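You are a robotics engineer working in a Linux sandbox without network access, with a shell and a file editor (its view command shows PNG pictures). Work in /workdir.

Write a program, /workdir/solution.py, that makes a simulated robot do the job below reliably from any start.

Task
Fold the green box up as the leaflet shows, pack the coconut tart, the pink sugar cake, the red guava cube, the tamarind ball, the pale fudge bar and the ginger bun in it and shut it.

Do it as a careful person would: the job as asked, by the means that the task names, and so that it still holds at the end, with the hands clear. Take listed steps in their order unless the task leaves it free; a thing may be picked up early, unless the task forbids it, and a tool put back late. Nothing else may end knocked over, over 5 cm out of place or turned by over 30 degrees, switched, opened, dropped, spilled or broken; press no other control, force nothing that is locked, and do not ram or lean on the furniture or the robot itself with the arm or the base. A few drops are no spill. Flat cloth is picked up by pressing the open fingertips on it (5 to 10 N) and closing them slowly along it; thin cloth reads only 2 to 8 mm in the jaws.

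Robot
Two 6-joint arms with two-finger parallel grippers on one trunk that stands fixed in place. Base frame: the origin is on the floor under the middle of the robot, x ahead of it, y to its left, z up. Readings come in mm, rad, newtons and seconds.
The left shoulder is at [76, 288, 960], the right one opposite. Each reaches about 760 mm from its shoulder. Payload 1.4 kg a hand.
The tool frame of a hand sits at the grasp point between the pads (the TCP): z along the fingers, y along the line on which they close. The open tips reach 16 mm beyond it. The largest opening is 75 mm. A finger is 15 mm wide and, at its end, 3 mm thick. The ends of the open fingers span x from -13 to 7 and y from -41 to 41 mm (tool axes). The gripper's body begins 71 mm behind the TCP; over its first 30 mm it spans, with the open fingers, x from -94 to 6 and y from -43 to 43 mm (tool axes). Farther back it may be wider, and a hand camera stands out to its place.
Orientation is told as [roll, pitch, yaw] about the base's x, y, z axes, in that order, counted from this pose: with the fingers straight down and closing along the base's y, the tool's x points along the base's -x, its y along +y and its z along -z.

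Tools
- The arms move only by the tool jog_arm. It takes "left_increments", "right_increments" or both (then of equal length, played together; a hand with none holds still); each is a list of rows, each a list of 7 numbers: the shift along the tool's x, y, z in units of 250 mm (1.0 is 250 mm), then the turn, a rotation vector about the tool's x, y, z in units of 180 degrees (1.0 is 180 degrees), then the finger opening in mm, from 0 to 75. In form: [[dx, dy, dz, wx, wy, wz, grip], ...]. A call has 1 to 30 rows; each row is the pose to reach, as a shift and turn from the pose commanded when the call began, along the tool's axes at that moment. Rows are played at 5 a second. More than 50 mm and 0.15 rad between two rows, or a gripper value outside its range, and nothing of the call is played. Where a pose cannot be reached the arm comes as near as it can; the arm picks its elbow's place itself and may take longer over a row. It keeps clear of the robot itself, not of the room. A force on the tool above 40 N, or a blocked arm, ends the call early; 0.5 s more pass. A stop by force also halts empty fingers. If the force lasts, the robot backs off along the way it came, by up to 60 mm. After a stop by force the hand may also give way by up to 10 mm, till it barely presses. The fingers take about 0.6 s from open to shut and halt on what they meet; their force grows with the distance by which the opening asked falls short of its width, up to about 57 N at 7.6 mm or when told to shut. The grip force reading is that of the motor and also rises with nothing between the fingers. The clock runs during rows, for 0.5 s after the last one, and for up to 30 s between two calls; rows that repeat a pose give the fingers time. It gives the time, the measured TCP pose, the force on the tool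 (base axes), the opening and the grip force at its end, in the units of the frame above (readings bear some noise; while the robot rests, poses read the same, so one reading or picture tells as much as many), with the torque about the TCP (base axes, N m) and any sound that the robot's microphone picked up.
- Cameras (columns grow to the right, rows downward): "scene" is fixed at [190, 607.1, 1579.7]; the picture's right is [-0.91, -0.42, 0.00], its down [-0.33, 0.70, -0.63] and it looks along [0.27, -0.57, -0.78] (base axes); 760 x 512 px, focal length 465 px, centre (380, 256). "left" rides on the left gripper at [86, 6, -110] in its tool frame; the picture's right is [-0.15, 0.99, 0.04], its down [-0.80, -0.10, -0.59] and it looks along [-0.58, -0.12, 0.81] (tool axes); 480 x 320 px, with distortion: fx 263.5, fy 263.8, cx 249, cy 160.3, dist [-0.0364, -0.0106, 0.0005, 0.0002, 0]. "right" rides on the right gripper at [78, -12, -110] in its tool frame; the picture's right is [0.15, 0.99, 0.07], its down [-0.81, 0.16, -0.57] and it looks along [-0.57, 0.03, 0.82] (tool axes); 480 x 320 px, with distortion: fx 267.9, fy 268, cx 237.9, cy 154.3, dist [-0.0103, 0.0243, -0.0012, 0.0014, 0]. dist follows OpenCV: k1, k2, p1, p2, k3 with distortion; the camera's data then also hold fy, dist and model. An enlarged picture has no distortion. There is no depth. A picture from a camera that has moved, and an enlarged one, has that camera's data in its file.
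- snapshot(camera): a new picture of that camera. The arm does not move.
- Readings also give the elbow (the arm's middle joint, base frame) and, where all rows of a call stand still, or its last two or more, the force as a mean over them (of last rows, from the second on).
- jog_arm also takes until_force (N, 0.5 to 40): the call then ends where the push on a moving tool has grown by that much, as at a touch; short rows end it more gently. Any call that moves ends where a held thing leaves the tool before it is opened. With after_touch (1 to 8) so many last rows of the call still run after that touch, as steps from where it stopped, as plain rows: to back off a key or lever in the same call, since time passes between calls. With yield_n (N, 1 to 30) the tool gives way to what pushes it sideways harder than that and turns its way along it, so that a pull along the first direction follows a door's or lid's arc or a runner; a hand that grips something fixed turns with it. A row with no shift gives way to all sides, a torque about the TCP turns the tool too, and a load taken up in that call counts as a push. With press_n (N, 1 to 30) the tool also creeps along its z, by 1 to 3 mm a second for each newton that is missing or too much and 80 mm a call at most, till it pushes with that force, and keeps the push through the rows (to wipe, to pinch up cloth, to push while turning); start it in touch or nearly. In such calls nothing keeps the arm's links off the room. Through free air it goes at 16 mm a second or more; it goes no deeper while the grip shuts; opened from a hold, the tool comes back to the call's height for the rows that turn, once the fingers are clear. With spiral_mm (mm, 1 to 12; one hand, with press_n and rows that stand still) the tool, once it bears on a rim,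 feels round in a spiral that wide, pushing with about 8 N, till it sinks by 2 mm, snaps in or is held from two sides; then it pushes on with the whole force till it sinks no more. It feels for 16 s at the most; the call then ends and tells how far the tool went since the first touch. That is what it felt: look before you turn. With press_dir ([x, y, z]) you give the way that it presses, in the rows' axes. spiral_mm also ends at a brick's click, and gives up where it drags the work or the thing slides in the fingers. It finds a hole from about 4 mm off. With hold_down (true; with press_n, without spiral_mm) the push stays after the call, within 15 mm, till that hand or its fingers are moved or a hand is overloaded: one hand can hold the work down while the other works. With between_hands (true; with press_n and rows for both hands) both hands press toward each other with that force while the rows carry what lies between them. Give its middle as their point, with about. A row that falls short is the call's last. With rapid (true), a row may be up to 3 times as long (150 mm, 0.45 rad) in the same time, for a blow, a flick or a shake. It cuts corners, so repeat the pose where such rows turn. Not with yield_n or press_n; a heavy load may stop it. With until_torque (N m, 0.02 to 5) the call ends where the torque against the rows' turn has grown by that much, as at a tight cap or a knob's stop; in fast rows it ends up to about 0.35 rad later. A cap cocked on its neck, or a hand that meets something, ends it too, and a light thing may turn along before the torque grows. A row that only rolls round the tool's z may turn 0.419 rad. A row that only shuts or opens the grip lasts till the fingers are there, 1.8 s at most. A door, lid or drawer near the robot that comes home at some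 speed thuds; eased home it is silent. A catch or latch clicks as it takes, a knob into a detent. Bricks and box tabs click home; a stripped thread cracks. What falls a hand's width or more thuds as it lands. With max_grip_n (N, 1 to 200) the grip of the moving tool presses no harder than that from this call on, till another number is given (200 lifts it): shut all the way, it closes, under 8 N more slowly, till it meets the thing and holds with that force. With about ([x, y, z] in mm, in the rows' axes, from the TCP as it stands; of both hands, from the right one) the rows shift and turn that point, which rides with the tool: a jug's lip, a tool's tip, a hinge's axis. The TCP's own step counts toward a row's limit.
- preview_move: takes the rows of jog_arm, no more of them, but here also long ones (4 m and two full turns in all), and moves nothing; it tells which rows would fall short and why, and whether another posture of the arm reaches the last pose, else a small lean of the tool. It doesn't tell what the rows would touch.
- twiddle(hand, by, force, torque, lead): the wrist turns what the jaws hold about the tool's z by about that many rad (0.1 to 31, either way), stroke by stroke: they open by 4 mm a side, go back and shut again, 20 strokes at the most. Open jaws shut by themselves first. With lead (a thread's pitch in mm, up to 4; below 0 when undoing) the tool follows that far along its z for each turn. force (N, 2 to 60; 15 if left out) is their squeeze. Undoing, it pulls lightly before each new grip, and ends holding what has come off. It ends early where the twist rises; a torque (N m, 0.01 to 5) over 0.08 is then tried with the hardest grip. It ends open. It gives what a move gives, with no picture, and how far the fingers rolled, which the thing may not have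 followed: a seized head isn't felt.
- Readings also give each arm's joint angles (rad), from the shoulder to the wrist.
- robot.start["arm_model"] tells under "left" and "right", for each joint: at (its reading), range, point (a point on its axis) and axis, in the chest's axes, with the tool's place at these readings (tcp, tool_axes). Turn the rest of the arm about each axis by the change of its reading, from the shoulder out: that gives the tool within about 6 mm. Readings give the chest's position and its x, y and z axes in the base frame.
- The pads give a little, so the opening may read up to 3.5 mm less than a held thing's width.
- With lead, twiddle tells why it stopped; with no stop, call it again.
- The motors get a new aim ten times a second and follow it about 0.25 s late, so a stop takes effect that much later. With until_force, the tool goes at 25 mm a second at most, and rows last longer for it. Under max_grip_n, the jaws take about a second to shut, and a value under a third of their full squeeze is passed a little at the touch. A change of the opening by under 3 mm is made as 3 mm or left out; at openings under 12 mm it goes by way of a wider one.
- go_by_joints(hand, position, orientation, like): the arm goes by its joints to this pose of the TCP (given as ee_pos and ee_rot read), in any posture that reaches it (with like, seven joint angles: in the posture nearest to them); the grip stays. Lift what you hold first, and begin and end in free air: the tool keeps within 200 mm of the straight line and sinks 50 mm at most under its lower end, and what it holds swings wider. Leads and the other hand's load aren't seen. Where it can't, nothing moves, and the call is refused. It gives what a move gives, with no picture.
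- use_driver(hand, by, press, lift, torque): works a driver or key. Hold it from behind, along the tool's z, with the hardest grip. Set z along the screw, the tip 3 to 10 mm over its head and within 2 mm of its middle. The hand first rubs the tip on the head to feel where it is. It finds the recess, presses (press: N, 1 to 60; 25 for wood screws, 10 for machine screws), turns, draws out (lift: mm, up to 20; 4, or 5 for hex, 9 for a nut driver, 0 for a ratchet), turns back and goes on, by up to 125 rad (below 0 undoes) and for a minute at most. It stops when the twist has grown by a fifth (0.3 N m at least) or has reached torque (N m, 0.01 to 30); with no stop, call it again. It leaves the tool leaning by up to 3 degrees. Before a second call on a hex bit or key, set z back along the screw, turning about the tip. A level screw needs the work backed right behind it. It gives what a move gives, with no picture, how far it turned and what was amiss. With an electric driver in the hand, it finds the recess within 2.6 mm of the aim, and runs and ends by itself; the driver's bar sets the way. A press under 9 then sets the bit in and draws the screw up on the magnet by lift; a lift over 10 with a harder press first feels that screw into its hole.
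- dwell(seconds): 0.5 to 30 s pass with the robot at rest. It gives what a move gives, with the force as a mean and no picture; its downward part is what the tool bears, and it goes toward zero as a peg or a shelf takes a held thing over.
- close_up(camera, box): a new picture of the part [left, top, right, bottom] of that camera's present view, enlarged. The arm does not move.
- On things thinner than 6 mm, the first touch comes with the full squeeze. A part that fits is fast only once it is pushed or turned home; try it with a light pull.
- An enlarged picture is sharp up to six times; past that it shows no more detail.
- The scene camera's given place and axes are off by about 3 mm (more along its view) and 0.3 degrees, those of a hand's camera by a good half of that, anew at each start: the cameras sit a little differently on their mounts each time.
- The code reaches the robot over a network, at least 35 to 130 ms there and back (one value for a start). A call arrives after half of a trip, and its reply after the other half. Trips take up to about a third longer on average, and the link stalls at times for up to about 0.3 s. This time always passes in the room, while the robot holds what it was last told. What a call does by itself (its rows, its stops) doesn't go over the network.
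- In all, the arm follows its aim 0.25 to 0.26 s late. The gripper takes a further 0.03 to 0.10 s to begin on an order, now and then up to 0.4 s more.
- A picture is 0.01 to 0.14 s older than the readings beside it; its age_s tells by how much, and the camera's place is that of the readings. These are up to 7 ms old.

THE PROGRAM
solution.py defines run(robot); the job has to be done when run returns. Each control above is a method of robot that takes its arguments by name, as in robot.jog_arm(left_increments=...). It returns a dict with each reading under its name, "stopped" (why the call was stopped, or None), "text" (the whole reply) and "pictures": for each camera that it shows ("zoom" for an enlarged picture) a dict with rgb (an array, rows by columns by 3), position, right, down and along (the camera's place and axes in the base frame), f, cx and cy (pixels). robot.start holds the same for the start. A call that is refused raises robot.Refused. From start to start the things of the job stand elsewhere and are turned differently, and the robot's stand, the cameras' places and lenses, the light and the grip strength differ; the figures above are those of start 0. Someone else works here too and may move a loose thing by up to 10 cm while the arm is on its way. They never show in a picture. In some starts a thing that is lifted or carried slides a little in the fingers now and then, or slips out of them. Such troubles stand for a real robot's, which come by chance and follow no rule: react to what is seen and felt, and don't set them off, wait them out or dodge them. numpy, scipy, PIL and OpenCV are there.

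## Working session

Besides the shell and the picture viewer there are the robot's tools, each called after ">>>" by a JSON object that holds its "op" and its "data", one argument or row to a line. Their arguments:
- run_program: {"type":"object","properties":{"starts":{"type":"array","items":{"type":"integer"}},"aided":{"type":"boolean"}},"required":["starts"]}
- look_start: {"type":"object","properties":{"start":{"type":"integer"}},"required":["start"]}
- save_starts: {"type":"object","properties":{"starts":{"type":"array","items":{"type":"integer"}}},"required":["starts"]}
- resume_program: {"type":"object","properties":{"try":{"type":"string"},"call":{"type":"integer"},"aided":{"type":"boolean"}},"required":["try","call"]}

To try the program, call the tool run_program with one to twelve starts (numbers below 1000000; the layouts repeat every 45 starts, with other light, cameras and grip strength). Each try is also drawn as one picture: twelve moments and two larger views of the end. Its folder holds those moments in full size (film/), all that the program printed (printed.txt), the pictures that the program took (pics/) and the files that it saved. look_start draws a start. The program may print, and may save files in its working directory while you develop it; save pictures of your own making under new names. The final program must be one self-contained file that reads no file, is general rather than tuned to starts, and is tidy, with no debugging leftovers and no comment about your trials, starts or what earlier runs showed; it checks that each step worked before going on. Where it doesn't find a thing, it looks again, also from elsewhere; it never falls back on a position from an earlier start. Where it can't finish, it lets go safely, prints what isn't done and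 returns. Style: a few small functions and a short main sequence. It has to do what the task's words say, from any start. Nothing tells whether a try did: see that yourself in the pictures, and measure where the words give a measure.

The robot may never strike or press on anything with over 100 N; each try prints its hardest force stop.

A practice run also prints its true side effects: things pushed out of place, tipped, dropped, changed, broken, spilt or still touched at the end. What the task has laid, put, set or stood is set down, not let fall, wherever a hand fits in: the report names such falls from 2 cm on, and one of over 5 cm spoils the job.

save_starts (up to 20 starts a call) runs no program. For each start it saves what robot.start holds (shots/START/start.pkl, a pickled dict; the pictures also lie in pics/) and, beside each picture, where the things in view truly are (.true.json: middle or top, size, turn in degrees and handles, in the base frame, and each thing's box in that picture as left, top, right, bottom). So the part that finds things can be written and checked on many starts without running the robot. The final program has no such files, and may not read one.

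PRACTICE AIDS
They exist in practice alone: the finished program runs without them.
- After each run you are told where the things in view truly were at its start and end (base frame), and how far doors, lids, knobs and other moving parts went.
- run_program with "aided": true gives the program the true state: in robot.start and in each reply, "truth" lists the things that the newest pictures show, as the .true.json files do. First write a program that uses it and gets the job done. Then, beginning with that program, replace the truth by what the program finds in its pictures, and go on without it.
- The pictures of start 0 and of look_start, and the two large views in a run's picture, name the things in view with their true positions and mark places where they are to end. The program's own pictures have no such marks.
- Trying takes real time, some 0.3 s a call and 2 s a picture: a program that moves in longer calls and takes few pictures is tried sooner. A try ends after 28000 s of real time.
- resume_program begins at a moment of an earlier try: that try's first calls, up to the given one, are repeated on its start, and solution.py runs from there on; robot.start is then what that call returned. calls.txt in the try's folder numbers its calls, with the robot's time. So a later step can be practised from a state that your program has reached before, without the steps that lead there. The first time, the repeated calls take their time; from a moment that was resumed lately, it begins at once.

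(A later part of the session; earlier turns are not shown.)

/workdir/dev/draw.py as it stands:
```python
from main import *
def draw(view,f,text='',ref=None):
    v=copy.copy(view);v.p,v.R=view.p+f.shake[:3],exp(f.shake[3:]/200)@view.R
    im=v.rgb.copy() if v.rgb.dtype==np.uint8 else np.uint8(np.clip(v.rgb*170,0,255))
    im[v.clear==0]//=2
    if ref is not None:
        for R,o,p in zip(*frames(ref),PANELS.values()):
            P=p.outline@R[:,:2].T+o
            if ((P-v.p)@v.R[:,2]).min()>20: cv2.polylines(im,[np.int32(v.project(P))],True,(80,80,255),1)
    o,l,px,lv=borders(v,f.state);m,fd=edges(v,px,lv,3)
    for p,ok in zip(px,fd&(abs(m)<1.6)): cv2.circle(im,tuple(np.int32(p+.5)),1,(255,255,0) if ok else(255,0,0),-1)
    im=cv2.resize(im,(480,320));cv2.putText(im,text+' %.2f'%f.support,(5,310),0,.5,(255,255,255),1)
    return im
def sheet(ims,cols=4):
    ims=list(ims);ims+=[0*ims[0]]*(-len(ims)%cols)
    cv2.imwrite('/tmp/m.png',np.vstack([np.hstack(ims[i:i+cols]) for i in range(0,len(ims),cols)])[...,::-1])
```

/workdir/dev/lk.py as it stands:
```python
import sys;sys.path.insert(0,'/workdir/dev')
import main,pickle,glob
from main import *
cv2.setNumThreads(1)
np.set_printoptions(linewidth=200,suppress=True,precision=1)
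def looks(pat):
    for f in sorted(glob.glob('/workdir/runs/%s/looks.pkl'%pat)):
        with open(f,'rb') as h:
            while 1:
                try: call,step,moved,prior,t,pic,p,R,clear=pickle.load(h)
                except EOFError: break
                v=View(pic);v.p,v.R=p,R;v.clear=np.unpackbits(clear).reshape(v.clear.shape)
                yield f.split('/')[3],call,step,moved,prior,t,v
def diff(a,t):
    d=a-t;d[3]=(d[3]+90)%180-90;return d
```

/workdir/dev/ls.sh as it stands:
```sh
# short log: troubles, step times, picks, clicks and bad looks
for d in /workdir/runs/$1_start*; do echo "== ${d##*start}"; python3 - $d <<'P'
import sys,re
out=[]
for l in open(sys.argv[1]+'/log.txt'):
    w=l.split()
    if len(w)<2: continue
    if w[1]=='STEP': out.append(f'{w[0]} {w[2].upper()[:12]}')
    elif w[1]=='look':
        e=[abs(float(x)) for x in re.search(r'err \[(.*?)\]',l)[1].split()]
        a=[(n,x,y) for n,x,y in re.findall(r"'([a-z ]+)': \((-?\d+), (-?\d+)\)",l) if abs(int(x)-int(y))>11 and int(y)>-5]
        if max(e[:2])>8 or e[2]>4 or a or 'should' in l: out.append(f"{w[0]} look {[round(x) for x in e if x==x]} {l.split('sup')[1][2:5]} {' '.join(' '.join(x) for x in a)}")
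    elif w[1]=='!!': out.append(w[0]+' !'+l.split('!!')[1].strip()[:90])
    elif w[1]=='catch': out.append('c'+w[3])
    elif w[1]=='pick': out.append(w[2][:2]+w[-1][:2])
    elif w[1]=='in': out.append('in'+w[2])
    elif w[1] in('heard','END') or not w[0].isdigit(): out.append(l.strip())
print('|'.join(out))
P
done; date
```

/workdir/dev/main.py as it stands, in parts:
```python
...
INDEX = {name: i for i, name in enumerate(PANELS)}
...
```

>>> {"op": "run_program", "data": {
  "starts": [0,1,2,4,7,9,10,11],
  "aided": true
}}

```text
start 0: the program ran to its end; ended at 1822 s after 1061 calls; force stops 0; side effects: none; picture: runs/130_start0/film.png
truly, at the start (base frame, mm): green box middle [428.0, 93.0, 738.0], turned 19.0 degrees; coconut tart middle [664.0, -187.0, 751.0], turned -24.0 degrees; green box inside top [427.0, 95.0, 739.0], turned 19.0 degrees; pink sugar cake middle [620.0, -255.0, 752.0], turned -53.0 degrees; red guava cube middle [514.0, -202.0, 752.0], turned 165.0 degrees; tamarind ball middle [566.0, -325.0, 753.0], turned 88.0 degrees; pale fudge bar middle [590.0, -146.0, 750.0], turned -166.0 degrees; ginger bun middle [499.0, -278.0, 752.0], turned 173.0 degrees; green box left side middle [307.0, 51.0, 738.0], turned to 0.0 degrees (shut 90.0, open 0.0); green box left back ear middle [273.0, 149.0, 738.0], turned to 0.0 degrees (shut 90.0, open 0.0); green box left front ear middle [341.0, -48.0, 738.0], turned to 0.0 degrees (shut 90.0, open 0.0); green box back wall middle [394.0, 191.0, 738.0], turned to -0.0 degrees (shut 90.0, open 0.0); green box front wall middle [462.0, -4.0, 738.0], turned to -0.0 degrees (shut 90.0, open 0.0); green box wall top middle [470.0, -28.0, 738.0], turned to -0.0 degrees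 (shut 90.0, open 0.0); green box left lid wing middle [249.0, 248.0, 738.0], turned to 0.0 degrees (shut 90.0, open 0.0); green box inner wall middle [478.0, -51.0, 738.0], turned to 0.0 degrees (shut 90.0, open 0.0)
truly, at the end (base frame, mm): green box lid middle [400.0, 94.0, 798.0], turned to 81.0 degrees (shut 90.0, open 0.0); green box lid flap middle [471.0, 58.0, 798.0], turned to 87.1 degrees (shut 90.0, open 0.0); green box back wall middle [335.0, 127.0, 760.0], turned to 86.0 degrees (shut 90.0, open 0.0); green box wall top middle [479.0, 54.0, 781.0], turned to 81.1 degrees (shut 90.0, open 0.0); green box right lid wing middle [452.0, 183.0, 783.0], turned to 87.2 degrees (shut 90.0, open 0.0); green box front wall middle [482.0, 52.0, 760.0], turned to 89.4 degrees (shut 90.0, open 0.0); green box left side middle [361.0, -6.0, 760.0], turned to 88.5 degrees (shut 90.0, open 0.0); green box right side middle [457.0, 185.0, 760.0], turned to 89.6 degrees (shut 90.0, open 0.0); leaflet middle [707.0, 161.0, 869.0], turned -90.0 degrees; baking tray middle [571.0, -225.0, 740.0], turned -33.0 degrees
truly, parts that move: green box left side turns from 90 (shut) to 0 (open) degrees: 0 at the start, 0 to 134.2 on the way, 88.5 at the end; green box left back ear turns from 90 (shut) to 0 (open) degrees: 0 at the start, -0.7 to 149.6 on the way, 89.2 at the end; green box left front ear turns from 90 (shut) to 0 (open) degrees: 0 at the start, -0.8 to 148.4 on the way, 89.7 at the end; green box back wall turns from 90 (shut) to 0 (open) degrees: -0 at the start, -0.9 to 90.6 on the way, 86 at the end; green box front wall turns from 90 (shut) to 0 (open) degrees: -0 at the start, -0.7 to 91.2 on the way, 89.4 at the end; green box wall top turns from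 90 (shut) to 0 (open) degrees: -0 at the start, -0.1 to 96.9 on the way, 81.1 at the end; green box left lid wing turns from 90 (shut) to 0 (open) degrees: 0 at the start, 0 to 103.9 on the way, 86.7 at the end; green box inner wall turns from 90 (shut) to 0 (open) degrees: 0 at the start, 0 to 110 on the way, 97.8 at the end
FAILED shut

start 1: the program ran to its end; ended at 1637 s after 824 calls; force stops 0; side effects: none; picture: runs/130_start1/film.png
truly, at the start (base frame, mm): green box middle [449.0, 225.0, 746.0], turned 10.0 degrees; coconut tart middle [386.0, -222.0, 760.0], turned -132.0 degrees; green box inside top [449.0, 227.0, 748.0], turned 10.0 degrees; pink sugar cake middle [368.0, -57.0, 761.0], turned -103.0 degrees; red guava cube middle [454.0, -130.0, 761.0], turned 2.0 degrees; tamarind ball middle [367.0, -112.0, 764.0], turned -85.0 degrees; pale fudge bar middle [455.0, -214.0, 759.0], turned 110.0 degrees; ginger bun middle [439.0, -22.0, 761.0], turned 80.0 degrees; green box left front ear middle [342.0, 99.0, 746.0], turned to 0.0 degrees (shut 90.0, open 0.0); green box left side middle [323.0, 202.0, 746.0], turned to 0.0 degrees (shut 90.0, open 0.0); green box left back ear middle [305.0, 303.0, 746.0], turned to 0.0 degrees (shut 90.0, open 0.0); green box front wall middle [468.0, 124.0, 746.0], turned to -0.0 degrees (shut 90.0, open 0.0); green box wall top middle [472.0, 99.0, 746.0], turned to -0.0 degrees (shut 90.0, open 0.0); green box inner wall middle [477.0, 75.0, 746.0], turned to 0.0 degrees (shut 90.0, open 0.0); green box back wall middle [431.0, 327.0, 746.0], turned to -0.0 degrees (shut 90.0, open 0.0); green box left lid wing middle [296.0, 405.0, 746.0], turned to 0.0 degrees (shut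 90.0, open 0.0)
truly, at the end (base frame, mm): green box inside top [404.0, 201.0, 748.0], turned 63.0 degrees; green box left lid wing middle [356.0, 110.0, 769.0], turned to 87.4 degrees (shut 90.0, open 0.0); green box left side middle [356.0, 105.0, 768.0], turned to 89.4 degrees (shut 90.0, open 0.0); green box lid middle [401.0, 202.0, 786.0], turned to 92.0 degrees (shut 90.0, open 0.0); green box wall top middle [475.0, 164.0, 790.0], turned to 80.5 degrees (shut 90.0, open 0.0); green box inner wall middle [472.0, 165.0, 769.0], turned to 98.4 degrees (shut 90.0, open 0.0); green box lid flap middle [467.0, 168.0, 765.0], turned to 96.8 degrees (shut 90.0, open 0.0); green box front wall middle [478.0, 162.0, 768.0], turned to 89.4 degrees (shut 90.0, open 0.0); green box back wall middle [333.0, 237.0, 768.0], turned to 90.5 degrees (shut 90.0, open 0.0); green box right lid wing middle [450.0, 292.0, 769.0], turned to 87.4 degrees (shut 90.0, open 0.0); green box right side middle [455.0, 295.0, 768.0], turned to 89.4 degrees (shut 90.0, open 0.0); baking tray middle [421.0, -114.0, 749.0], turned -178.0 degrees; leaflet middle [741.0, 225.0, 878.0], turned -86.0 degrees
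truly, parts that move: green box left front ear turns from 90 (shut) to 0 (open) degrees: 0 at the start, -7 to 148.5 on the way, 89.5 at the end; green box left side turns from 90 (shut) to 0 (open) degrees: 0 at the start, 0 to 139.3 on the way, 89.4 at the end; green box left back ear turns from 90 (shut) to 0 (open) degrees: 0 at the start, -7.3 to 148.3 on the way, 90 at the end; green box front wall turns from 90 (shut) to 0 (open) degrees: -0 at the start, -1 to 90.8 on the way, 89.4 at the end; green box wall top turns from 90 (shut) to 0 (open) degrees: -0 at the start, -0.1 to 97.3 on the way, 80.5 at the end; green box inner wall turns from 90 (shut) to 0 (open) degrees: 0 at the start, 0 to 109.3 on the way, 98.4 at the end; green box back wall turns from 90 (shut) to 0 (open) degrees: -0 at the start, -0.3 to 90.6 on the way, 90.5 at the end; green box left lid wing turns from 90 (shut) to 0 (open) degrees: 0 at the start, 0 to 115.8 on the way, 87.4 at the end

start 2: the program ran to its end; ended at 746 s after 343 calls; force stops 0; side effects: none; picture: runs/130_start2/film.png
truly, at the start (base frame, mm): green box middle [454.0, 43.0, 740.0], turned 21.0 degrees; coconut tart middle [495.0, -316.0, 753.0], turned 88.0 degrees; green box inside top [453.0, 44.0, 742.0], turned 21.0 degrees; pink sugar cake middle [440.0, -214.0, 755.0], turned 171.0 degrees; red guava cube middle [369.0, -251.0, 755.0], turned -102.0 degrees; tamarind ball middle [427.0, -287.0, 757.0], turned 91.0 degrees; pale fudge bar middle [538.0, -268.0, 752.0], turned 150.0 degrees; ginger bun middle [393.0, -175.0, 755.0], turned 69.0 degrees; green box left side middle [334.0, -4.0, 740.0], turned to 0.0 degrees (shut 90.0, open 0.0); green box left back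 ear middle [298.0, 92.0, 740.0], turned to 0.0 degrees (shut 90.0, open 0.0); baking tray middle [446.0, -262.0, 743.0], turned -112.0 degrees; green box left front ear middle [373.0, -102.0, 740.0], turned to 0.0 degrees (shut 90.0, open 0.0); green box left lid wing middle [270.0, 190.0, 740.0], turned to 0.0 degrees (shut 90.0, open 0.0); green box back wall middle [417.0, 139.0, 740.0], turned to -0.0 degrees (shut 90.0, open 0.0); green box front wall middle [491.0, -53.0, 740.0], turned to -0.0 degrees (shut 90.0, open 0.0); green box lid middle [381.0, 230.0, 740.0], turned to 0.0 degrees (shut 90.0, open 0.0)
truly, at the end (base frame, mm): green box middle [389.0, 240.0, 740.0], turned 0.0 degrees; coconut tart middle [495.0, -316.0, 753.0], turned 88.0 degrees; green box inside top [389.0, 241.0, 742.0], turned 0.0 degrees; pink sugar cake middle [440.0, -214.0, 755.0], turned 171.0 degrees; red guava cube middle [369.0, -251.0, 755.0], turned -102.0 degrees; tamarind ball middle [427.0, -287.0, 757.0], turned 91.0 degrees; pale fudge bar middle [538.0, -268.0, 752.0], turned 150.0 degrees; ginger bun middle [393.0, -175.0, 755.0], turned 69.0 degrees; green box left front ear middle [306.0, 161.0, 766.0], turned to 88.7 degrees (shut 90.0, open 0.0); green box left side middle [279.0, 240.0, 762.0], turned to 80.7 degrees (shut 90.0, open 0.0); green box front wall middle [389.0, 140.0, 752.0], turned to 33.5 degrees (shut 90.0, open 0.0); green box left back ear middle [304.0, 319.0, 765.0], turned to 87.8 degrees (shut 90.0, open 0.0); green box wall top middle [389.0, 119.0, 766.0], turned to 1.3 degrees (shut 90.0, open 0.0); green box inner wall middle [389.0, 100.0, 781.0], turned to 1.4 degrees (shut 90.0, open 0.0); green box right front ear middle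 [470.0, 161.0, 763.0], turned to 88.4 degrees (shut 90.0, open 0.0); green box right side middle [497.0, 240.0, 762.0], turned to 87.8 degrees (shut 90.0, open 0.0)
truly, parts that move: green box left side turns from 90 (shut) to 0 (open) degrees: 0 at the start, 0 to 137.2 on the way, 80.7 at the end; green box left back ear turns from 90 (shut) to 0 (open) degrees: 0 at the start, -5.9 to 148.3 on the way, 87.8 at the end; green box left front ear turns from 90 (shut) to 0 (open) degrees: 0 at the start, -5.9 to 149.5 on the way, 88.7 at the end; green box left lid wing turns from 90 (shut) to 0 (open) degrees: 0 at the start, 0 to 0.9 on the way, 0.9 at the end; green box back wall turns from 90 (shut) to 0 (open) degrees: -0 at the start, -0.4 to 10.5 on the way, -0 at the end; green box front wall turns from 90 (shut) to 0 (open) degrees: -0 at the start, -2.1 to 62.4 on the way, 33.5 at the end; green box lid turns from 90 (shut) to 0 (open) degrees: 0 at the start, 0 to 6.7 on the way, 0 at the end; green box wall top turns from 90 (shut) to 0 (open) degrees: -0 at the start, -0.1 to 8.3 on the way, 1.3 at the end
FAILED front_wall_over

start 4: the program ran to its end; ended at 739 s after 327 calls; force stops 0; side effects: none; picture: runs/130_start4/film.png
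truly, at the start (base frame, mm): green box middle [378.0, 124.0, 750.0], turned 30.0 degrees; coconut tart middle [407.0, -208.0, 762.0], turned -38.0 degrees; green box inside top [377.0, 126.0, 751.0], turned 30.0 degrees; pink sugar cake middle [273.0, -198.0, 763.0], turned 86.0 degrees; red guava cube middle [346.0, -104.0, 763.0], turned 24.0 degrees; tamarind ball middle [345.0, -191.0, 766.0], turned 157.0 degrees; pale fudge bar middle [438.0, -142.0, 762.0], turned -50.0 degrees; ginger bun middle [264.0, -104.0, 764.0], turned -49.0 degrees; green box left side middle [267.0, 60.0, 750.0], turned to 0.0 degrees (shut 90.0, open 0.0); baking tray middle [344.0, -158.0, 752.0], turned -92.0 degrees; green box left front ear middle [320.0, -31.0, 750.0], turned to 0.0 degrees (shut 90.0, open 0.0); green box left back ear middle [216.0, 149.0, 750.0], turned to 0.0 degrees (shut 90.0, open 0.0); green box front wall middle [430.0, 35.0, 750.0], turned to -0.0 degrees (shut 90.0, open 0.0); green box back wall middle [326.0, 214.0, 750.0], turned to -0.0 degrees (shut 90.0, open 0.0); green box wall top middle [443.0, 14.0, 750.0], turned to -0.0 degrees (shut 90.0, open 0.0); green box inner wall middle [455.0, -7.0, 750.0], turned to 0.0 degrees (shut 90.0, open 0.0)
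truly, at the end (base frame, mm): green box middle [381.0, 263.0, 750.0], turned -2.0 degrees; coconut tart middle [407.0, -208.0, 762.0], turned -38.0 degrees; green box inside top [381.0, 264.0, 751.0], turned -2.0 degrees; pink sugar cake middle [273.0, -198.0, 763.0], turned 86.0 degrees; red guava cube middle [346.0, -104.0, 763.0], turned 24.0 degrees; tamarind ball middle [345.0, -191.0, 766.0], turned 157.0 degrees; pale fudge bar middle [438.0, -142.0, 763.0], turned -50.0 degrees; ginger bun middle [264.0, -104.0, 764.0], turned -49.0 degrees; green box left side middle [271.0, 267.0, 771.0], turned to 80.4 degrees (shut 90.0, open 0.0); green box left front ear middle [294.0, 187.0, 775.0], turned to 88.1 degrees (shut 90.0, open 0.0); green box left back ear middle [298.0, 345.0, 775.0], turned to 88.5 degrees (shut 90.0, open 0.0); green box front wall middle [376.0, 159.0, 750.0], turned to -0.0 degrees (shut 90.0, open 0.0); green box right side middle [488.0, 258.0, 771.0], turned to 88.6 degrees (shut 90.0, open 0.0); green box back wall middle [385.0, 366.0, 750.0], turned to -0.0 degrees (shut 90.0, open 0.0); green box wall top middle [375.0, 135.0, 750.0], turned to -0.0 degrees (shut 90.0, open 0.0); green box inner wall middle [374.0, 110.0, 750.0], turned to 0.0 degrees (shut 90.0, open 0.0)
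truly, parts that move: green box left side turns from 90 (shut) to 0 (open) degrees: 0 at the start, 0 to 134.9 on the way, 80.4 at the end; green box left front ear turns from 90 (shut) to 0 (open) degrees: 0 at the start, -1.4 to 148.7 on the way, 88.1 at the end; green box left back ear turns from 90 (shut) to 0 (open) degrees: 0 at the start, -1.4 to 149.3 on the way, 88.5 at the end; green box front wall turns from 90 (shut) to 0 (open) degrees: -0 at the start, -0.4 to 0.7 on the way, -0 at the end; green box back wall turns from 90 (shut) to 0 (open) degrees: -0 at the start, -0.2 to 1.7 on the way, -0 at the end; green box wall top turns from 90 (shut) to 0 (open) degrees: -0 at the start, -0.1 to 0.1 on the way, -0 at the end; green box inner wall turns from 90 (shut) to 0 (open) degrees: 0 at the start, 0 to 0.3 on the way, 0 at the end; green box left lid wing turns from 90 (shut) to 0 (open) degrees: 0 at the start, 0 to 0.3 on the way, 0.3 at the end
FAILED ears_in

start 7: the program ran to its end; ended at 497 s after 220 calls; force stops 0; side effects: none; picture: runs/130_start7/film.png
truly, at the start (base frame, mm): green box middle [317.0, 155.0, 734.0], turned -27.0 degrees; coconut tart middle [611.0, -345.0, 747.0], turned -88.0 degrees; green box inside top [318.0, 157.0, 735.0], turned -27.0 degrees; pink sugar cake middle [669.0, -341.0, 747.0], turned -69.0 degrees; red guava cube middle [548.0, -294.0, 749.0], turned 148.0 degrees; tamarind ball middle [621.0, -252.0, 751.0], turned 45.0 degrees; pale fudge bar middle [500.0, -249.0, 746.0], turned 10.0 degrees; ginger bun middle [599.0, -180.0, 747.0], turned 156.0 degrees; green box wall top middle [259.0, 41.0, 734.0], turned to -0.0 degrees (shut 90.0, open 0.0); green box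 front wall middle [270.0, 63.0, 734.0], turned to -0.0 degrees (shut 90.0, open 0.0); green box inner wall middle [248.0, 19.0, 734.0], turned to 0.0 degrees (shut 90.0, open 0.0); green box right front ear middle [384.0, 3.0, 734.0], turned to 0.0 degrees (shut 90.0, open 0.0); green box left front ear middle [156.0, 119.0, 734.0], turned to 0.0 degrees (shut 90.0, open 0.0); green box right side middle [432.0, 97.0, 734.0], turned to 0.0 degrees (shut 90.0, open 0.0); green box left side middle [203.0, 213.0, 734.0], turned to 0.0 degrees (shut 90.0, open 0.0); green box back wall middle [364.0, 247.0, 734.0], turned to -0.0 degrees (shut 90.0, open 0.0)
truly, at the end (base frame, mm): green box middle [317.0, 155.0, 734.0], turned -27.0 degrees; coconut tart middle [611.0, -345.0, 747.0], turned -88.0 degrees; green box inside top [318.0, 157.0, 735.0], turned -27.0 degrees; pink sugar cake middle [669.0, -341.0, 747.0], turned -69.0 degrees; red guava cube middle [548.0, -294.0, 749.0], turned 148.0 degrees; tamarind ball middle [621.0, -252.0, 751.0], turned 45.0 degrees; pale fudge bar middle [500.0, -249.0, 746.0], turned 10.0 degrees; ginger bun middle [599.0, -180.0, 747.0], turned 156.0 degrees; green box left lid wing middle [305.0, 391.0, 734.0], turned to 0.0 degrees (shut 90.0, open 0.0); green box left back ear middle [250.0, 305.0, 734.0], turned to 0.0 degrees (shut 90.0, open 0.0); green box lid middle [409.0, 334.0, 734.0], turned to 0.0 degrees (shut 90.0, open 0.0); green box back wall middle [364.0, 247.0, 734.0], turned to -0.0 degrees (shut 90.0, open 0.0); green box lid flap middle [452.0, 418.0, 734.0], turned to 0.0 degrees (shut 90.0, open 0.0); green box left side middle [203.0, 213.0, 734.0], turned to 0.0 degrees (shut 90.0, open 0.0);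 green box right lid wing middle [516.0, 283.0, 734.0], turned to 0.0 degrees (shut 90.0, open 0.0); green box right back ear middle [478.0, 188.0, 734.0], turned to 0.0 degrees (shut 90.0, open 0.0)
truly, parts that move: green box wall top turns from 90 (shut) to 0 (open) degrees: -0 at the start, -0 to -0 on the way, -0 at the end; green box front wall turns from 90 (shut) to 0 (open) degrees: -0 at the start, -0 to -0 on the way, -0 at the end; green box inner wall turns from 90 (shut) to 0 (open) degrees: 0 at the start, 0 to 0 on the way, 0 at the end; green box right front ear turns from 90 (shut) to 0 (open) degrees: 0 at the start, 0 to 0 on the way, 0 at the end; green box left front ear turns from 90 (shut) to 0 (open) degrees: 0 at the start, 0 to 0 on the way, 0 at the end; green box right side turns from 90 (shut) to 0 (open) degrees: 0 at the start, 0 to 0 on the way, 0 at the end; green box left side turns from 90 (shut) to 0 (open) degrees: 0 at the start, 0 to 0 on the way, 0 at the end; green box back wall turns from 90 (shut) to 0 (open) degrees: -0 at the start, -0 to -0 on the way, -0 at the end
FAILED get_bearings

start 9: the program ran to its end; ended at 1936 s after 1108 calls; force stops 0; side effects: none; picture: runs/130_start9/film.png
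truly, at the start (base frame, mm): green box middle [392.0, 101.0, 744.0], turned 13.0 degrees; coconut tart middle [536.0, -147.0, 757.0], turned 127.0 degrees; green box inside top [392.0, 102.0, 745.0], turned 13.0 degrees; pink sugar cake middle [569.0, -217.0, 758.0], turned 37.0 degrees; red guava cube middle [490.0, -241.0, 758.0], turned 95.0 degrees; tamarind ball middle [621.0, -266.0, 760.0], turned -51.0 degrees; pale fudge bar middle [468.0, -172.0, 756.0], turned 83.0 degrees; ginger bun middle [550.0, -311.0, 758.0], turned -107.0 degrees; green box left side middle [267.0, 72.0, 744.0], turned to 0.0 degrees (shut 90.0, open 0.0); green box left front ear middle [291.0, -31.0, 744.0], turned to 0.0 degrees (shut 90.0, open 0.0); green box front wall middle [415.0, 0.0, 744.0], turned to -0.0 degrees (shut 90.0, open 0.0); green box left back ear middle [245.0, 172.0, 744.0], turned to 0.0 degrees (shut 90.0, open 0.0); green box wall top middle [421.0, -24.0, 744.0], turned to -0.0 degrees (shut 90.0, open 0.0); green box inner wall middle [426.0, -48.0, 744.0], turned to 0.0 degrees (shut 90.0, open 0.0); green box back wall middle [369.0, 201.0, 744.0], turned to -0.0 degrees (shut 90.0, open 0.0); green box left lid wing middle [231.0, 273.0, 744.0], turned to 0.0 degrees (shut 90.0, open 0.0)
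truly, at the end (base frame, mm): green box lid middle [420.0, 98.0, 804.0], turned to 81.3 degrees (shut 90.0, open 0.0); green box left lid wing middle [390.0, 0.0, 789.0], turned to 86.6 degrees (shut 90.0, open 0.0); green box lid flap middle [494.0, 70.0, 805.0], turned to 86.9 degrees (shut 90.0, open 0.0); green box left side middle [392.0, -5.0, 766.0], turned to 88.5 degrees (shut 90.0, open 0.0); green box back wall middle [352.0, 125.0, 766.0], turned to 85.7 degrees (shut 90.0, open 0.0); green box left front ear middle [474.0, -8.0, 766.0], turned to 89.6 degrees (shut 90.0, open 0.0); green box front wall middle [506.0, 66.0, 766.0], turned to 89.4 degrees (shut 90.0, open 0.0); green box right lid wing middle [463.0, 192.0, 789.0], turned to 87.3 degrees (shut 90.0, open 0.0); green box right side middle [468.0, 194.0, 766.0], turned to 89.8 degrees (shut 90.0, open 0.0); baking tray middle [541.0, -222.0, 746.0], turned 23.0 degrees; leaflet middle [791.0, 69.0, 875.0], turned -87.0 degrees
truly, parts that move: green box left side turns from 90 (shut) to 0 (open) degrees: 0 at the start, 0 to 137.5 on the way, 88.5 at the end; green box left front ear turns from 90 (shut) to 0 (open) degrees: 0 at the start, -4.4 to 149.8 on the way, 89.6 at the end; green box front wall turns from 90 (shut) to 0 (open) degrees: -0 at the start, -2.1 to 90.9 on the way, 89.4 at the end; green box left back ear turns from 90 (shut) to 0 (open) degrees: 0 at the start, -4.6 to 148.5 on the way, 89.1 at the end; green box wall top turns from 90 (shut) to 0 (open) degrees: -0 at the start, -0.1 to 97 on the way, 79.6 at the end; green box inner wall turns from 90 (shut) to 0 (open) degrees: 0 at the start, 0 to 108.7 on the way, 99.3 at the end; green box back wall turns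 from 90 (shut) to 0 (open) degrees: -0 at the start, -0.5 to 90.6 on the way, 85.7 at the end; green box left lid wing turns from 90 (shut) to 0 (open) degrees: 0 at the start, 0 to 103.4 on the way, 86.6 at the end
FAILED shut

start 10: the program ran to its end; ended at 1887 s after 967 calls; force stops 0; side effects: none; picture: runs/130_start10/film.png
truly, at the start (base frame, mm): green box middle [437.0, 47.0, 744.0], turned 35.0 degrees; coconut tart middle [484.0, -327.0, 756.0], turned 31.0 degrees; green box inside top [436.0, 48.0, 745.0], turned 35.0 degrees; pink sugar cake middle [420.0, -251.0, 757.0], turned 68.0 degrees; red guava cube middle [337.0, -288.0, 758.0], turned 108.0 degrees; tamarind ball middle [389.0, -324.0, 760.0], turned 15.0 degrees; pale fudge bar middle [500.0, -278.0, 757.0], turned -34.0 degrees; ginger bun middle [339.0, -234.0, 757.0], turned -80.0 degrees; green box left side middle [332.0, -27.0, 744.0], turned to 0.0 degrees (shut 90.0, open 0.0); green box left back ear middle [273.0, 57.0, 744.0], turned to 0.0 degrees (shut 90.0, open 0.0); baking tray middle [421.0, -286.0, 746.0], turned -102.0 degrees; green box left front ear middle [393.0, -113.0, 744.0], turned to 0.0 degrees (shut 90.0, open 0.0); green box left lid wing middle [223.0, 146.0, 744.0], turned to 0.0 degrees (shut 90.0, open 0.0); green box back wall middle [378.0, 131.0, 744.0], turned to -0.0 degrees (shut 90.0, open 0.0); green box front wall middle [496.0, -37.0, 744.0], turned to -0.0 degrees (shut 90.0, open 0.0); green box lid middle [321.0, 212.0, 744.0], turned to 0.0 degrees (shut 90.0, open 0.0)
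truly, at the end (base frame, mm): green box inside top [409.0, 196.0, 745.0], turned 65.0 degrees; green box left lid wing middle [365.0, 103.0, 767.0], turned to 87.5 degrees (shut 90.0, open 0.0); green box lid middle [406.0, 197.0, 784.0], turned to 92.5 degrees (shut 90.0, open 0.0); green box left side middle [366.0, 99.0, 766.0], turned to 89.4 degrees (shut 90.0, open 0.0); green box wall top middle [482.0, 162.0, 788.0], turned to 80.4 degrees (shut 90.0, open 0.0); green box inner wall middle [479.0, 163.0, 767.0], turned to 98.5 degrees (shut 90.0, open 0.0); green box lid flap middle [473.0, 166.0, 763.0], turned to 97.6 degrees (shut 90.0, open 0.0); green box front wall middle [485.0, 160.0, 766.0], turned to 89.4 degrees (shut 90.0, open 0.0); green box back wall middle [337.0, 230.0, 766.0], turned to 90.1 degrees (shut 90.0, open 0.0); green box right lid wing middle [452.0, 289.0, 767.0], turned to 87.4 degrees (shut 90.0, open 0.0); green box right side middle [456.0, 292.0, 766.0], turned to 89.4 degrees (shut 90.0, open 0.0); baking tray middle [421.0, -286.0, 746.0], turned -102.0 degrees; leaflet middle [725.0, 54.0, 875.0], turned -89.0 degrees
truly, parts that move: green box left side turns from 90 (shut) to 0 (open) degrees: 0 at the start, 0 to 138.2 on the way, 89.4 at the end; green box left back ear turns from 90 (shut) to 0 (open) degrees: 0 at the start, -5.8 to 149.9 on the way, 89.6 at the end; green box left front ear turns from 90 (shut) to 0 (open) degrees: 0 at the start, -5.6 to 149.3 on the way, 89.5 at the end; green box left lid wing turns from 90 (shut) to 0 (open) degrees: 0 at the start, 0 to 115.2 on the way, 87.5 at the end; green box back wall turns from 90 (shut) to 0 (open) degrees: -0 at the start, -0.4 to 90.2 on the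 way, 90.1 at the end; green box front wall turns from 90 (shut) to 0 (open) degrees: -0 at the start, -4.1 to 90.9 on the way, 89.4 at the end; green box lid turns from 90 (shut) to 0 (open) degrees: 0 at the start, -0.4 to 92.5 on the way, 92.5 at the end; green box wall top turns from 90 (shut) to 0 (open) degrees: -0 at the start, -0.1 to 98.2 on the way, 80.4 at the end

start 11: the program ran to its end; ended at 1566 s after 849 calls; force stops 0; side effects: none; picture: runs/130_start11/film.png
truly, at the start (base frame, mm): green box middle [483.0, -34.0, 736.0], turned -19.0 degrees; coconut tart middle [554.0, -305.0, 749.0], turned -26.0 degrees; green box inside top [483.0, -32.0, 737.0], turned -19.0 degrees; pink sugar cake middle [610.0, -450.0, 751.0], turned 139.0 degrees; red guava cube middle [544.0, -375.0, 751.0], turned -14.0 degrees; tamarind ball middle [463.0, -406.0, 752.0], turned -29.0 degrees; pale fudge bar middle [465.0, -318.0, 750.0], turned -95.0 degrees; ginger bun middle [520.0, -487.0, 749.0], turned 160.0 degrees; green box left side middle [361.0, 8.0, 736.0], turned to 0.0 degrees (shut 90.0, open 0.0); green box left front ear middle [327.0, -92.0, 736.0], turned to 0.0 degrees (shut 90.0, open 0.0); green box left back ear middle [395.0, 105.0, 736.0], turned to 0.0 degrees (shut 90.0, open 0.0); green box front wall middle [449.0, -131.0, 736.0], turned to -0.0 degrees (shut 90.0, open 0.0); green box wall top middle [441.0, -155.0, 736.0], turned to -0.0 degrees (shut 90.0, open 0.0); green box inner wall middle [433.0, -178.0, 736.0], turned to 0.0 degrees (shut 90.0, open 0.0); green box back wall middle [516.0, 64.0, 736.0], turned to -0.0 degrees (shut 90.0, open 0.0); green box left lid wing middle [437.0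, 198.0, 736.0], turned to 0.0 degrees (shut 90.0, open 0.0)
truly, at the end (base frame, mm): green box middle [371.0, 156.0, 736.0], turned 1.0 degrees; coconut tart middle [366.0, 196.0, 748.0], turned 36.0 degrees; green box inside top [371.0, 158.0, 737.0], turned 1.0 degrees; pink sugar cake middle [371.0, 136.0, 749.0], turned -125.0 degrees; red guava cube middle [310.0, 196.0, 749.0], turned 52.0 degrees; tamarind ball middle [429.0, 137.0, 751.0], turned 35.0 degrees; pale fudge bar middle [425.0, 198.0, 749.0], turned -36.0 degrees; ginger bun middle [520.0, -487.0, 749.0], turned 160.0 degrees; green box wall top middle [373.0, 78.0, 780.0], turned to 80.2 degrees (shut 90.0, open 0.0); green box left side middle [264.0, 154.0, 758.0], turned to 88.6 degrees (shut 90.0, open 0.0); green box inner wall middle [373.0, 81.0, 759.0], turned to 98.7 degrees (shut 90.0, open 0.0); green box left front ear middle [293.0, 76.0, 758.0], turned to 89.5 degrees (shut 90.0, open 0.0); green box front wall middle [373.0, 74.0, 758.0], turned to 89.4 degrees (shut 90.0, open 0.0); green box left back ear middle [287.0, 234.0, 758.0], turned to 87.3 degrees (shut 90.0, open 0.0); green box back wall middle [370.0, 255.0, 749.0], turned to 36.0 degrees (shut 90.0, open 0.0); green box right front ear middle [452.0, 79.0, 757.0], turned to 89.6 degrees (shut 90.0, open 0.0)
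truly, parts that move: green box left side turns from 90 (shut) to 0 (open) degrees: 0 at the start, 0 to 137.7 on the way, 88.6 at the end; green box left front ear turns from 90 (shut) to 0 (open) degrees: 0 at the start, -4.8 to 148.5 on the way, 89.5 at the end; green box left back ear turns from 90 (shut) to 0 (open) degrees: 0 at the start, -4.9 to 148.8 on the way, 87.3 at the end; green box front wall turns from 90 (shut) to 0 (open) degrees: -0 at the start, -1 to 91.2 on the way, 89.4 at the end; green box wall top turns from 90 (shut) to 0 (open) degrees: -0 at the start, -0.1 to 97.3 on the way, 80.2 at the end; green box inner wall turns from 90 (shut) to 0 (open) degrees: 0 at the start, 0 to 109.8 on the way, 98.7 at the end; green box back wall turns from 90 (shut) to 0 (open) degrees: -0 at the start, -0.9 to 78.4 on the way, 36 at the end; green box left lid wing turns from 90 (shut) to 0 (open) degrees: 0 at the start, 0 to 86.5 on the way, 50 at the end
FAILED pack
```

```bash
cd /workdir; sh dev/ls.sh 130
```

```text
== 0
0 GET_BEARINGS|81 SIDES_UP|c3.1|c2.4|220 EARS_IN|281 FRONT_WALL_U|311 FRONT_WALL_O|352 heard  click, click|360 BACK_WALL_UP|377 WINGS_UP|c2.0|c3.1|475 FLAP_IN|477 look [8, 0, 2] .76 |c2.4|544 SET_DOWN|556 PACK|in0|gi43|in1|ta34|in2|pi36|in3|re29|in4|pa24|in5|gi43|in6|755 LID_OVER|767 SHUT|820 look [7, 4, 0] .71 near wing 74 86|872 !shut: the card does not give way|879 look [14, 14, 0] .74 lid 61 81 near wing 74 87|932 !shut: the card does not give way|939 look [3, 3, 0] .80 back 100 86 lid 65 81 near wing 74 87|993 !shut: the card does not give way|1000 look [8, 2, 0] .87 back 101 86 lid 66 81 near wing 74 87|1054 !shut: the card does not give way|1061 look [9, 27, 0] .79 back 103 86 lid 66 81 near wing 74 87
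== 1
0 GET_BEARINGS|82 SIDES_UP|c2.3|c2.7|207 EARS_IN|264 FRONT_WALL_U|289 FRONT_WALL_O|331 heard  click, click|339 look [8, 4, 0] .92 |339 BACK_WALL_UP|354 WINGS_UP|c2.7|c2.3|c2.3|475 FLAP_IN|c2.7|540 SET_DOWN|553 PACK|in0|co74|in0|co41|in1|ta35|in2|pa48|in3|re28|in4|re29|in5|gi40|in6|739 LID_OVER|752 SHUT|824 look [8, 17, 1] .69 |824 END real 2137
== 10
0 GET_BEARINGS|80 SIDES_UP|c2.0|c2.0|c4.0|c2.0|247 EARS_IN|319 FRONT_WALL_U|344 FRONT_WALL_O|384 heard  click, click|392 BACK_WALL_UP|407 WINGS_UP|c2.0|c2.0|509 FLAP_IN|c2.0|566 SET_DOWN|578 PACK|in0|pi37|in1|pa74|in1|pa23|in2|re32|in3|co38|in4|ta74|in4|co41|in5|ta32|in6|824 LID_OVER|836 SHUT|886 look [14, 14, 5] .46 |886 !shut: the box does not look as it should|890 look [11, 13, 0] .67 lid 37 62 near wing 69 86 far wing 69 88|911 look [12, 5, 0] .49 back 77 90 lid 36 92 near wing 70 88|950 look [11, 14, 0] .57 |967 look [18, 25, 1] .78 lid 106 92|967 END real 2378
== 11
0 GET_BEARINGS|81 SIDES_UP|c2.7|c2.3|211 EARS_IN|269 FRONT_WALL_U|295 FRONT_WALL_O|335 heard  click, click|343 look [3, 5, 0] .90 near side 76 89|343 BACK_WALL_UP|357 WINGS_UP|c1.9|c2.3|453 FLAP_IN|c2.7|514 SET_DOWN|526 PACK|in0|pa48|in1|co41|in2|re29|in3|ta29|in4|pi31|in5|752 !pack: only 5 sweets are seen in the box|in5|783 !pack: only 5 sweets are seen in the box|in5|814 !pack: only 5 sweets are seen in the box|in5|845 !pack: only 5 sweets are seen in the box
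== 2
0 GET_BEARINGS|78 SIDES_UP|c3.1|c2.9|c2.3|228 EARS_IN|286 FRONT_WALL_U|315 FRONT_WALL_O|315 !front_wall_over: the left hand cannot reach its work|322 !front_wall_over: the left hand cannot reach its work|329 !front_wall_over: the left hand cannot reach its work|336 !front_wall_over: the left hand cannot reach its work
== 4
0 GET_BEARINGS|77 SIDES_UP|c3.2|c2.0|c2.1|238 EARS_IN|266 look [0, 3, 1] .51 near front ear 3 88 near back ear -3 89|266 !ears_in: the near ears do not stay in|273 look [0, 1, 0] .78 near front ear 3 88 near back ear -3 89|281 !ears_in: the fingers missed the card|291 look [2, 3, 0] .77 near front ear 3 88 near back ear -3 89|299 !ears_in: the fingers missed the card|309 look [3, 4, 1] .77 near front ear 3 88 near back ear -3 89|317 !ears_in: the fingers missed the card|327 look [2, 3, 0] .80 near front ear 3 88 near back ear -3 88
== 7
0 GET_BEARINGS|47 !get_bearings: left hand out of reach, approached as far as the arm can: row 16 (row 16: th|50 !step: left hand out of reach, approached as far as the arm can: row 1 (row 1: the arm woul|51 !release: left hand out of reach, approached as far as the arm can: row 1 (row 1: the arm w|102 !get_bearings: left hand out of reach, approached as far as the arm can: row 17 (row 17: th|105 !step: left hand out of reach, approached as far as the arm can: row 1 (row 1: the arm woul|106 !release: left hand out of reach, approached as far as the arm can: row 1 (row 1: the arm w|157 !get_bearings: left hand out of reach, approached as far as the arm can: row 17 (row 17: th|160 !step: left hand out of reach, approached as far as the arm can: row 1 (row 1: the arm woul|161 !release: left hand out of reach, approached as far as the arm can: row 1 (row 1: the arm w|213 !get_bearings: left hand out of reach, approached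 as far as the arm can: row 17 (row 17: th|216 !step: left hand out of reach, approached as far as the arm can: row 1 (row 1: the arm woul|217 !release: left hand out of reach, approached as far as the arm can: row 1 (row 1: the arm w
== 9
0 GET_BEARINGS|85 SIDES_UP|c2.0|c2.0|c2.6|259 EARS_IN|333 FRONT_WALL_U|363 FRONT_WALL_O|401 heard  click, click|409 BACK_WALL_UP|424 WINGS_UP|c2.0|c2.3|535 FLAP_IN|537 look [10, 2, 0] .77 |547 look [8, 3, 0] .74 |c2.3|592 SET_DOWN|605 PACK|in0|pa26|in1|re30|in2|co41|in3|co37|in4|pi31|in5|ta34|in6|797 LID_OVER|810 SHUT|861 look [3, 10, 1] .82 |919 !shut: the card does not give way|926 look [12, 26, 1] .62 lid 57 81|980 !shut: the card does not give way|987 look [14, 0, 0] .68 lid 58 81|1041 !shut: the card does not give way|1048 look [10, 12, 0] .68 lid 60 81|1101 !shut: the card does not give way|1108 look [2, 1, 0] .82 back 101 86 lid 64 81
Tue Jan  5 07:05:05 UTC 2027
```

```bash
cd /workdir; for s in 0 9 1 10; do echo == $s; sed -n '/STEP flap_in/,/STEP pack/p' runs/130_start$s/log.txt | cut -c1-170 | tail -8; done; sed -n '/STEP shut/,$p' runs/130_start0/log.txt | cut -c1-150 | head -32
```

```text
== 0
518 look [391. 180.  -1.] err [-3.8  1.  -0.3] sup 0.72 {'flap': (22, 22)} 
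524   catch w 2.4 e [-3. -4.  3.] f [0. 0. 0.]
535 look [387. 171.  -0.] err [-4.4  0.6 -0.3] sup 0.58 {'flap': (81, 82)} 
544 look [386. 170.  -0.] err [-4.7 -0.3 -0.1] sup 0.74 {} 
544 STEP set_down t 1146.7 real 1570
548   pinch w 2.0 e [-1.  0. -0.] f [0. 0. 0.]
556 look [371. 168.   1.] err [-0.4 -2.5 -0.5] sup 0.50 {'back': (34, 36)} 
556 STEP pack t 1166.4 real 1592
== 9
566 look [390. 173.  -1.] err [-4.6 -0.5 -0.1] sup 0.78 {'flap': (19, 18)} 
572   catch w 2.3 e [-3. -6.  2.] f [0. 0. 0.]
583 look [385. 167.  -0.] err [-5.5 -3.1 -0.3] sup 0.70 {'flap': (80, 81)} 
592 look [387. 169.  -1.] err [-3.8 -2.3 -0.6] sup 0.50 {} 
592 STEP set_down t 1254.2 real 1665
597   pinch w 2.0 e [1. 3. 1.] f [0. 0. 0.]
605 look [373. 166.   1.] err [ 5.  -3.8 -0.2] sup 0.63 {'back': (35, 36)} 
605 STEP pack t 1276.4 real 1693
== 1
514 look [393. 183.  -0.] err [-3.8  1.3 -0.2] sup 0.63 {'flap': (21, 21)} 
520   catch w 2.7 e [-0. -4.  5.] f [0. 0. 0.]
531 look [386. 168.   0.] err [-4.6  0.2  0.2] sup 0.69 {'flap': (81, 82)} 
540 look [394. 171.   0.] err [4.1 2.9 0.2] sup 0.63 {} 
540 STEP set_down t 1153.0 real 1603
544   pinch w 1.9 e [2. 0. 1.] f [0. 0. 0.]
553 look [366. 168.   1.] err [ 2.9  1.7 -0.3] sup 0.62 {'back': (38, 38)} 
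553 STEP pack t 1174.4 real 1628
== 10
540 look [387. 177.  -1.] err [-5.9 -0.1 -0.5] sup 0.71 {'flap': (21, 20)} 
546   catch w 2.0 e [-5. -7.  5.] f [0. 0. 0.]
557 look [386. 170.  -0.] err [-3.9  1.2  0.5] sup 0.80 {'flap': (81, 82)} 
566 look [389. 170.  -0.] err [-0.6 -0.5  0.5] sup 0.68 {} 
566 STEP set_down t 1220.9 real 1684
570   pinch w 2.0 e [0. 0. 1.] f [0. 0. 0.]
578 look [370. 165.   1.] err [ 2.3  1.  -0.4] sup 0.64 {'back': (37, 38)} 
578 STEP pack t 1242.2 real 1713
767 STEP shut t 1534.2 real 1978
773   pinch w 2.0 e [0. 2. 0.] f [0. 0. 0.]
779 look [421. 205.  65.] err [ 2.9 -0.3 -0.1] sup 0.55 {'near side': (84, 88), 'near back ear': (83, 89), 'far wing': (54, 50)} 
789 ~ l 113 98 137 r -112 95 133 f -4 0 0 a nan 26 68 72 93 d -2 2 0
792 ~ l 93 95 144 r -98 91 133 f -8 -0 0 a 46 25 98 96 93 d -1 -1 -2
795 ~ l 94 63 139 r -97 62 128 f -8 -0 0 a nan 32 98 95 93 d -0 -3 -3
798 ~ l 96 25 125 r -93 31 117 f -8 0 0 a nan 33 98 97 93 d -2 0 0
801 ~ l 96 3 109 r -94 13 102 f -8 0 -0 a nan 40 99 96 93 d -1 0 0
804 ~ l 96 -15 88 r -94 -4 80 f -8 0 -0 a nan 50 98 96 93 d -0 1 0
807 ~ l 95 -23 73 r -97 -8 66 f -8 0 -1 a nan 54 97 96 93 d 2 4 2
810 ~ l 96 -29 63 r -96 -13 56 f -8 0 -1 a nan 55 96 96 93 d -0 7 3
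813 ~ l 94 -33 54 r -98 -17 47 f -8 0 -1 a nan 59 97 95 93 d -2 10 2
816 ~ l 96 -34 48 r -95 -20 42 f -8 0 -1 a nan nan 104 95 93 d -1 11 1
820 look [413. 208.  65.] err [6.7 4.3 0.2] sup 0.71 {'lid': (61, 59), 'near side': (84, 88), 'near wing': (74, 86)} 
822 ~ l 6 11 139 f 0 0 0 a 89 59 86 87 93 d -7 4 -0
872   follow w 0.0 e [ 1. -1.  8.] f [-1. -0. -6.]
872 !! shut: the card does not give way
879 look [393. 160.  63.] err [-13.8 -13.7   0.4] sup 0.74 {'back': (97, 86), 'lid': (61, 81), 'flap': (97, 87), 'near wing': (74, 87)} 
881 ~ l -19 19 137 f 0 0 0 a 86 81 87 nan 87 d 18 -6 -0
932   follow w 0.0 e [ 0. -0.  8.] f [-1. -1. -6.]
932 !! shut: the card does not give way
939 look [405. 149.  63.] err [-3.3  3.1  0.2] sup 0.80 {'back': (100, 86), 'lid': (65, 81), 'flap': (97, 87), 'near side': (84, 88), 'near back ear':
941 ~ l 1 13 137 f 0 0 0 a 86 81 87 87 87 d -1 -4 -0
993   follow w 0.0 e [ 0. -0.  9.] f [-6.  2. -4.]
993 !! shut: the card does not give way
1000 look [402. 122.  63.] err [-7.5  2.1  0.1] sup 0.87 {'back': (101, 86), 'lid': (66, 81), 'flap': (97, 87), 'near wing': (74, 87)} 
1002 ~ l -2 19 138 f 0 0 0 a 86 81 87 87 87 d 2 -8 -0
1054   follow w 0.0 e [-2.  1. 10.] f [ 5. -3. -9.]
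1054 !! shut: the card does not give way
1061 look [403. 118.  63.] err [-8.9 26.6  0.3] sup 0.79 {'back': (103, 86), 'lid': (66, 81), 'flap': (97, 87), 'near back ear': (84, 89), 'near wing'
```

```bash
cd /workdir; head -8 runs/130_start7/log.txt | cut -c1-400; cat dev/t13.py; sed -n '/STEP ears/,$p' runs/130_start4/log.txt | cut -c1-200 | head
```

```text
0 STEP get_bearings t 0.0 real 0
42 cal right [-10.  15.  -3.  16.  18.  65.] [-3.6  6.1  3. ] frame [-0.9  5.8  0. ]
47 !! get_bearings: left hand out of reach, approached as far as the arm can: row 16 (row 16: the arm would meet the robot's body; short by 9.0 mm and 0.0 rad)
50 !! step: left hand out of reach, approached as far as the arm can: row 1 (row 1: the arm would meet the robot's body; short by 13.0 mm and 0.035 rad)
51 !! release: left hand out of reach, approached as far as the arm can: row 1 (row 1: the arm would meet the robot's body; short by 13.0 mm and 0.052 rad)
96 cal right [-1.  3.  9. 14. 21. 75.] [1.  3.9 3.7] frame [-0.9  5.9  0. ]
102 !! get_bearings: left hand out of reach, approached as far as the arm can: row 17 (row 17: the arm would meet the robot's body; short by 10.0 mm and 0.0 rad)
105 !! step: left hand out of reach, approached as far as the arm can: row 1 (row 1: the arm would meet the robot's body; short by 13.0 mm and 0.035 rad)
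from lk import *
from draw import *
ims=[]
for a in sys.argv[1:]:
  run,*calls=a.split(',')
  for run,call,step,moved,prior,t,v in looks(run):
    if str(call) in calls:
        loose=np.r_[[False]*4,[n in moved for n in PANELS]]
        sp=np.where(loose,12,np.r_[10,10,0,4,0.3+1.5*(np.abs(prior[4:])>5)])
        f=fit(v,prior,sp);ims.append(draw(v,f,run[-2:]+' '+str(call)))
sheet(ims,3)
238 STEP ears_in t 545.7 real 679
246   pinch w 2.0 e [ 6. -2.  1.] f [0. 0. 0.]
256   pinch w 2.0 e [ 3. -2.  1.] f [0. 0. 0.]
266 look [384. 286.  -1.] err [-0.2  3.3 -0.8] sup 0.51 {'near front ear': (3, 88), 'near back ear': (-3, 89)} 
266 !! ears_in: the near ears do not stay in
273 look [383. 284.  -0.] err [-0.5  1.3 -0. ] sup 0.78 {'near front ear': (3, 88), 'near back ear': (-3, 89)} 
281   pinch w 0.0 e [ 1. -1.  1.] f [0. 0. 0.]
281 !! ears_in: the fingers missed the card
291 look [382. 281.  -1.] err [-1.8  2.7  0.3] sup 0.77 {'near front ear': (3, 88), 'near back ear': (-3, 89)} 
299   pinch w 0.0 e [-0.  1.  0.] f [0. 0. 0.]
```

```bash
cd /workdir/dev; cat lk.py draw.py t14.py; python3 - <<'P'
from lk import *
for s in (0,9,1,10,11):
    print(s,[(c,round(t[4+INDEX['flap']])) for r,c,st,m,p,t,v in looks(f'130_start{s}') if c>520 and t[4+INDEX['flap']]>50][:22])
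P
python3 t13.py 130_start4,266,273 130_start10,886,890,911 130_start0,879
```

```text
import sys;sys.path.insert(0,'/workdir/dev')
import main,pickle,glob
from main import *
cv2.setNumThreads(1)
np.set_printoptions(linewidth=200,suppress=True,precision=1)
def looks(pat):
    for f in sorted(glob.glob('/workdir/runs/%s/looks.pkl'%pat)):
        with open(f,'rb') as h:
            while 1:
                try: call,step,moved,prior,t,pic,p,R,clear=pickle.load(h)
                except EOFError: break
                v=View(pic);v.p,v.R=p,R;v.clear=np.unpackbits(clear).reshape(v.clear.shape)
                yield f.split('/')[3],call,step,moved,prior,t,v
def diff(a,t):
    d=a-t;d[3]=(d[3]+90)%180-90;return d
from main import *
def draw(view,f,text='',ref=None):
    v=copy.copy(view);v.p,v.R=view.p+f.shake[:3],exp(f.shake[3:]/200)@view.R
    im=v.rgb.copy() if v.rgb.dtype==np.uint8 else np.uint8(np.clip(v.rgb*170,0,255))
    im[v.clear==0]//=2
    if ref is not None:
        for R,o,p in zip(*frames(ref),PANELS.values()):
            P=p.outline@R[:,:2].T+o
            if ((P-v.p)@v.R[:,2]).min()>20: cv2.polylines(im,[np.int32(v.project(P))],True,(80,80,255),1)
    o,l,px,lv=borders(v,f.state);m,fd=edges(v,px,lv,3)
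    for p,ok in zip(px,fd&(abs(m)<1.6)): cv2.circle(im,tuple(np.int32(p+.5)),1,(255,255,0) if ok else(255,0,0),-1)
    im=cv2.resize(im,(480,320));cv2.putText(im,text+' %.2f'%f.support,(5,310),0,.5,(255,255,255),1)
    return im
def sheet(ims,cols=4):
    ims=list(ims);ims+=[0*ims[0]]*(-len(ims)%cols)
    cv2.imwrite('/tmp/m.png',np.vstack([np.hstack(ims[i:i+cols]) for i in range(0,len(ims),cols)])[...,::-1])
from lk import *
import collections
res=collections.defaultdict(list)
for pat in sys.argv[1:]:
  for i,(run,call,step,moved,prior,t,v) in enumerate(looks(pat)):
    if step in('sides_up','wings_up','pack') and i%3: continue
    loose=np.r_[[False]*4,[n in moved for n in PANELS]]
    sp=np.where(loose,12,np.r_[10,10,0,4,0.3+1.5*(np.abs(prior[4:])>5)])
    f=fit(v,prior,sp);res[step].append((f.support,misfit(v,f)))
    if step=='shut' and moved:
        o=[]
        for a in(48,30,55,55),(84,62,86,86),(90,91,87,87):
            g=prior.copy();g[[4+INDEX[n] for n in('back','lid',*WINGS)]]=a;g[:2]=t[:2];f=fit(v,g,sp);o.append('%.2f-%.2f %d,%d'%(f.support,misfit(v,f),*f.state[8:10]))
        print(run,call,t[9],o)
for k,r in res.items(): r=np.array(r);print(k,len(r),'misfit',np.percentile(r[:,1]*100,[50,90,100]),'net',np.percentile((r[:,0]-r[:,1])*100,[0,10,50]))
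0 [(535, 82), (588, 93), (624, 93), (653, 93), (717, 93), (754, 93), (767, 93), (779, 93), (820, 93), (879, 87), (939, 87), (1000, 87), (1061, 87)]
9 [(583, 81), (608, 93), (635, 93), (664, 93), (692, 93), (726, 93), (763, 93), (796, 93), (810, 93), (822, 93), (861, 93), (926, 87), (987, 87), (1048, 87), (1108, 87)]
1 [(531, 82), (556, 97), (567, 97), (752, 97), (763, 97), (803, 97), (824, 97)]
10 [(557, 82), (581, 97), (614, 97), (625, 97), (652, 97), (693, 97), (734, 97), (757, 97), (797, 97), (823, 97), (836, 97), (847, 97), (886, 97), (890, 97), (950, 98), (967, 98)]
11 []
```

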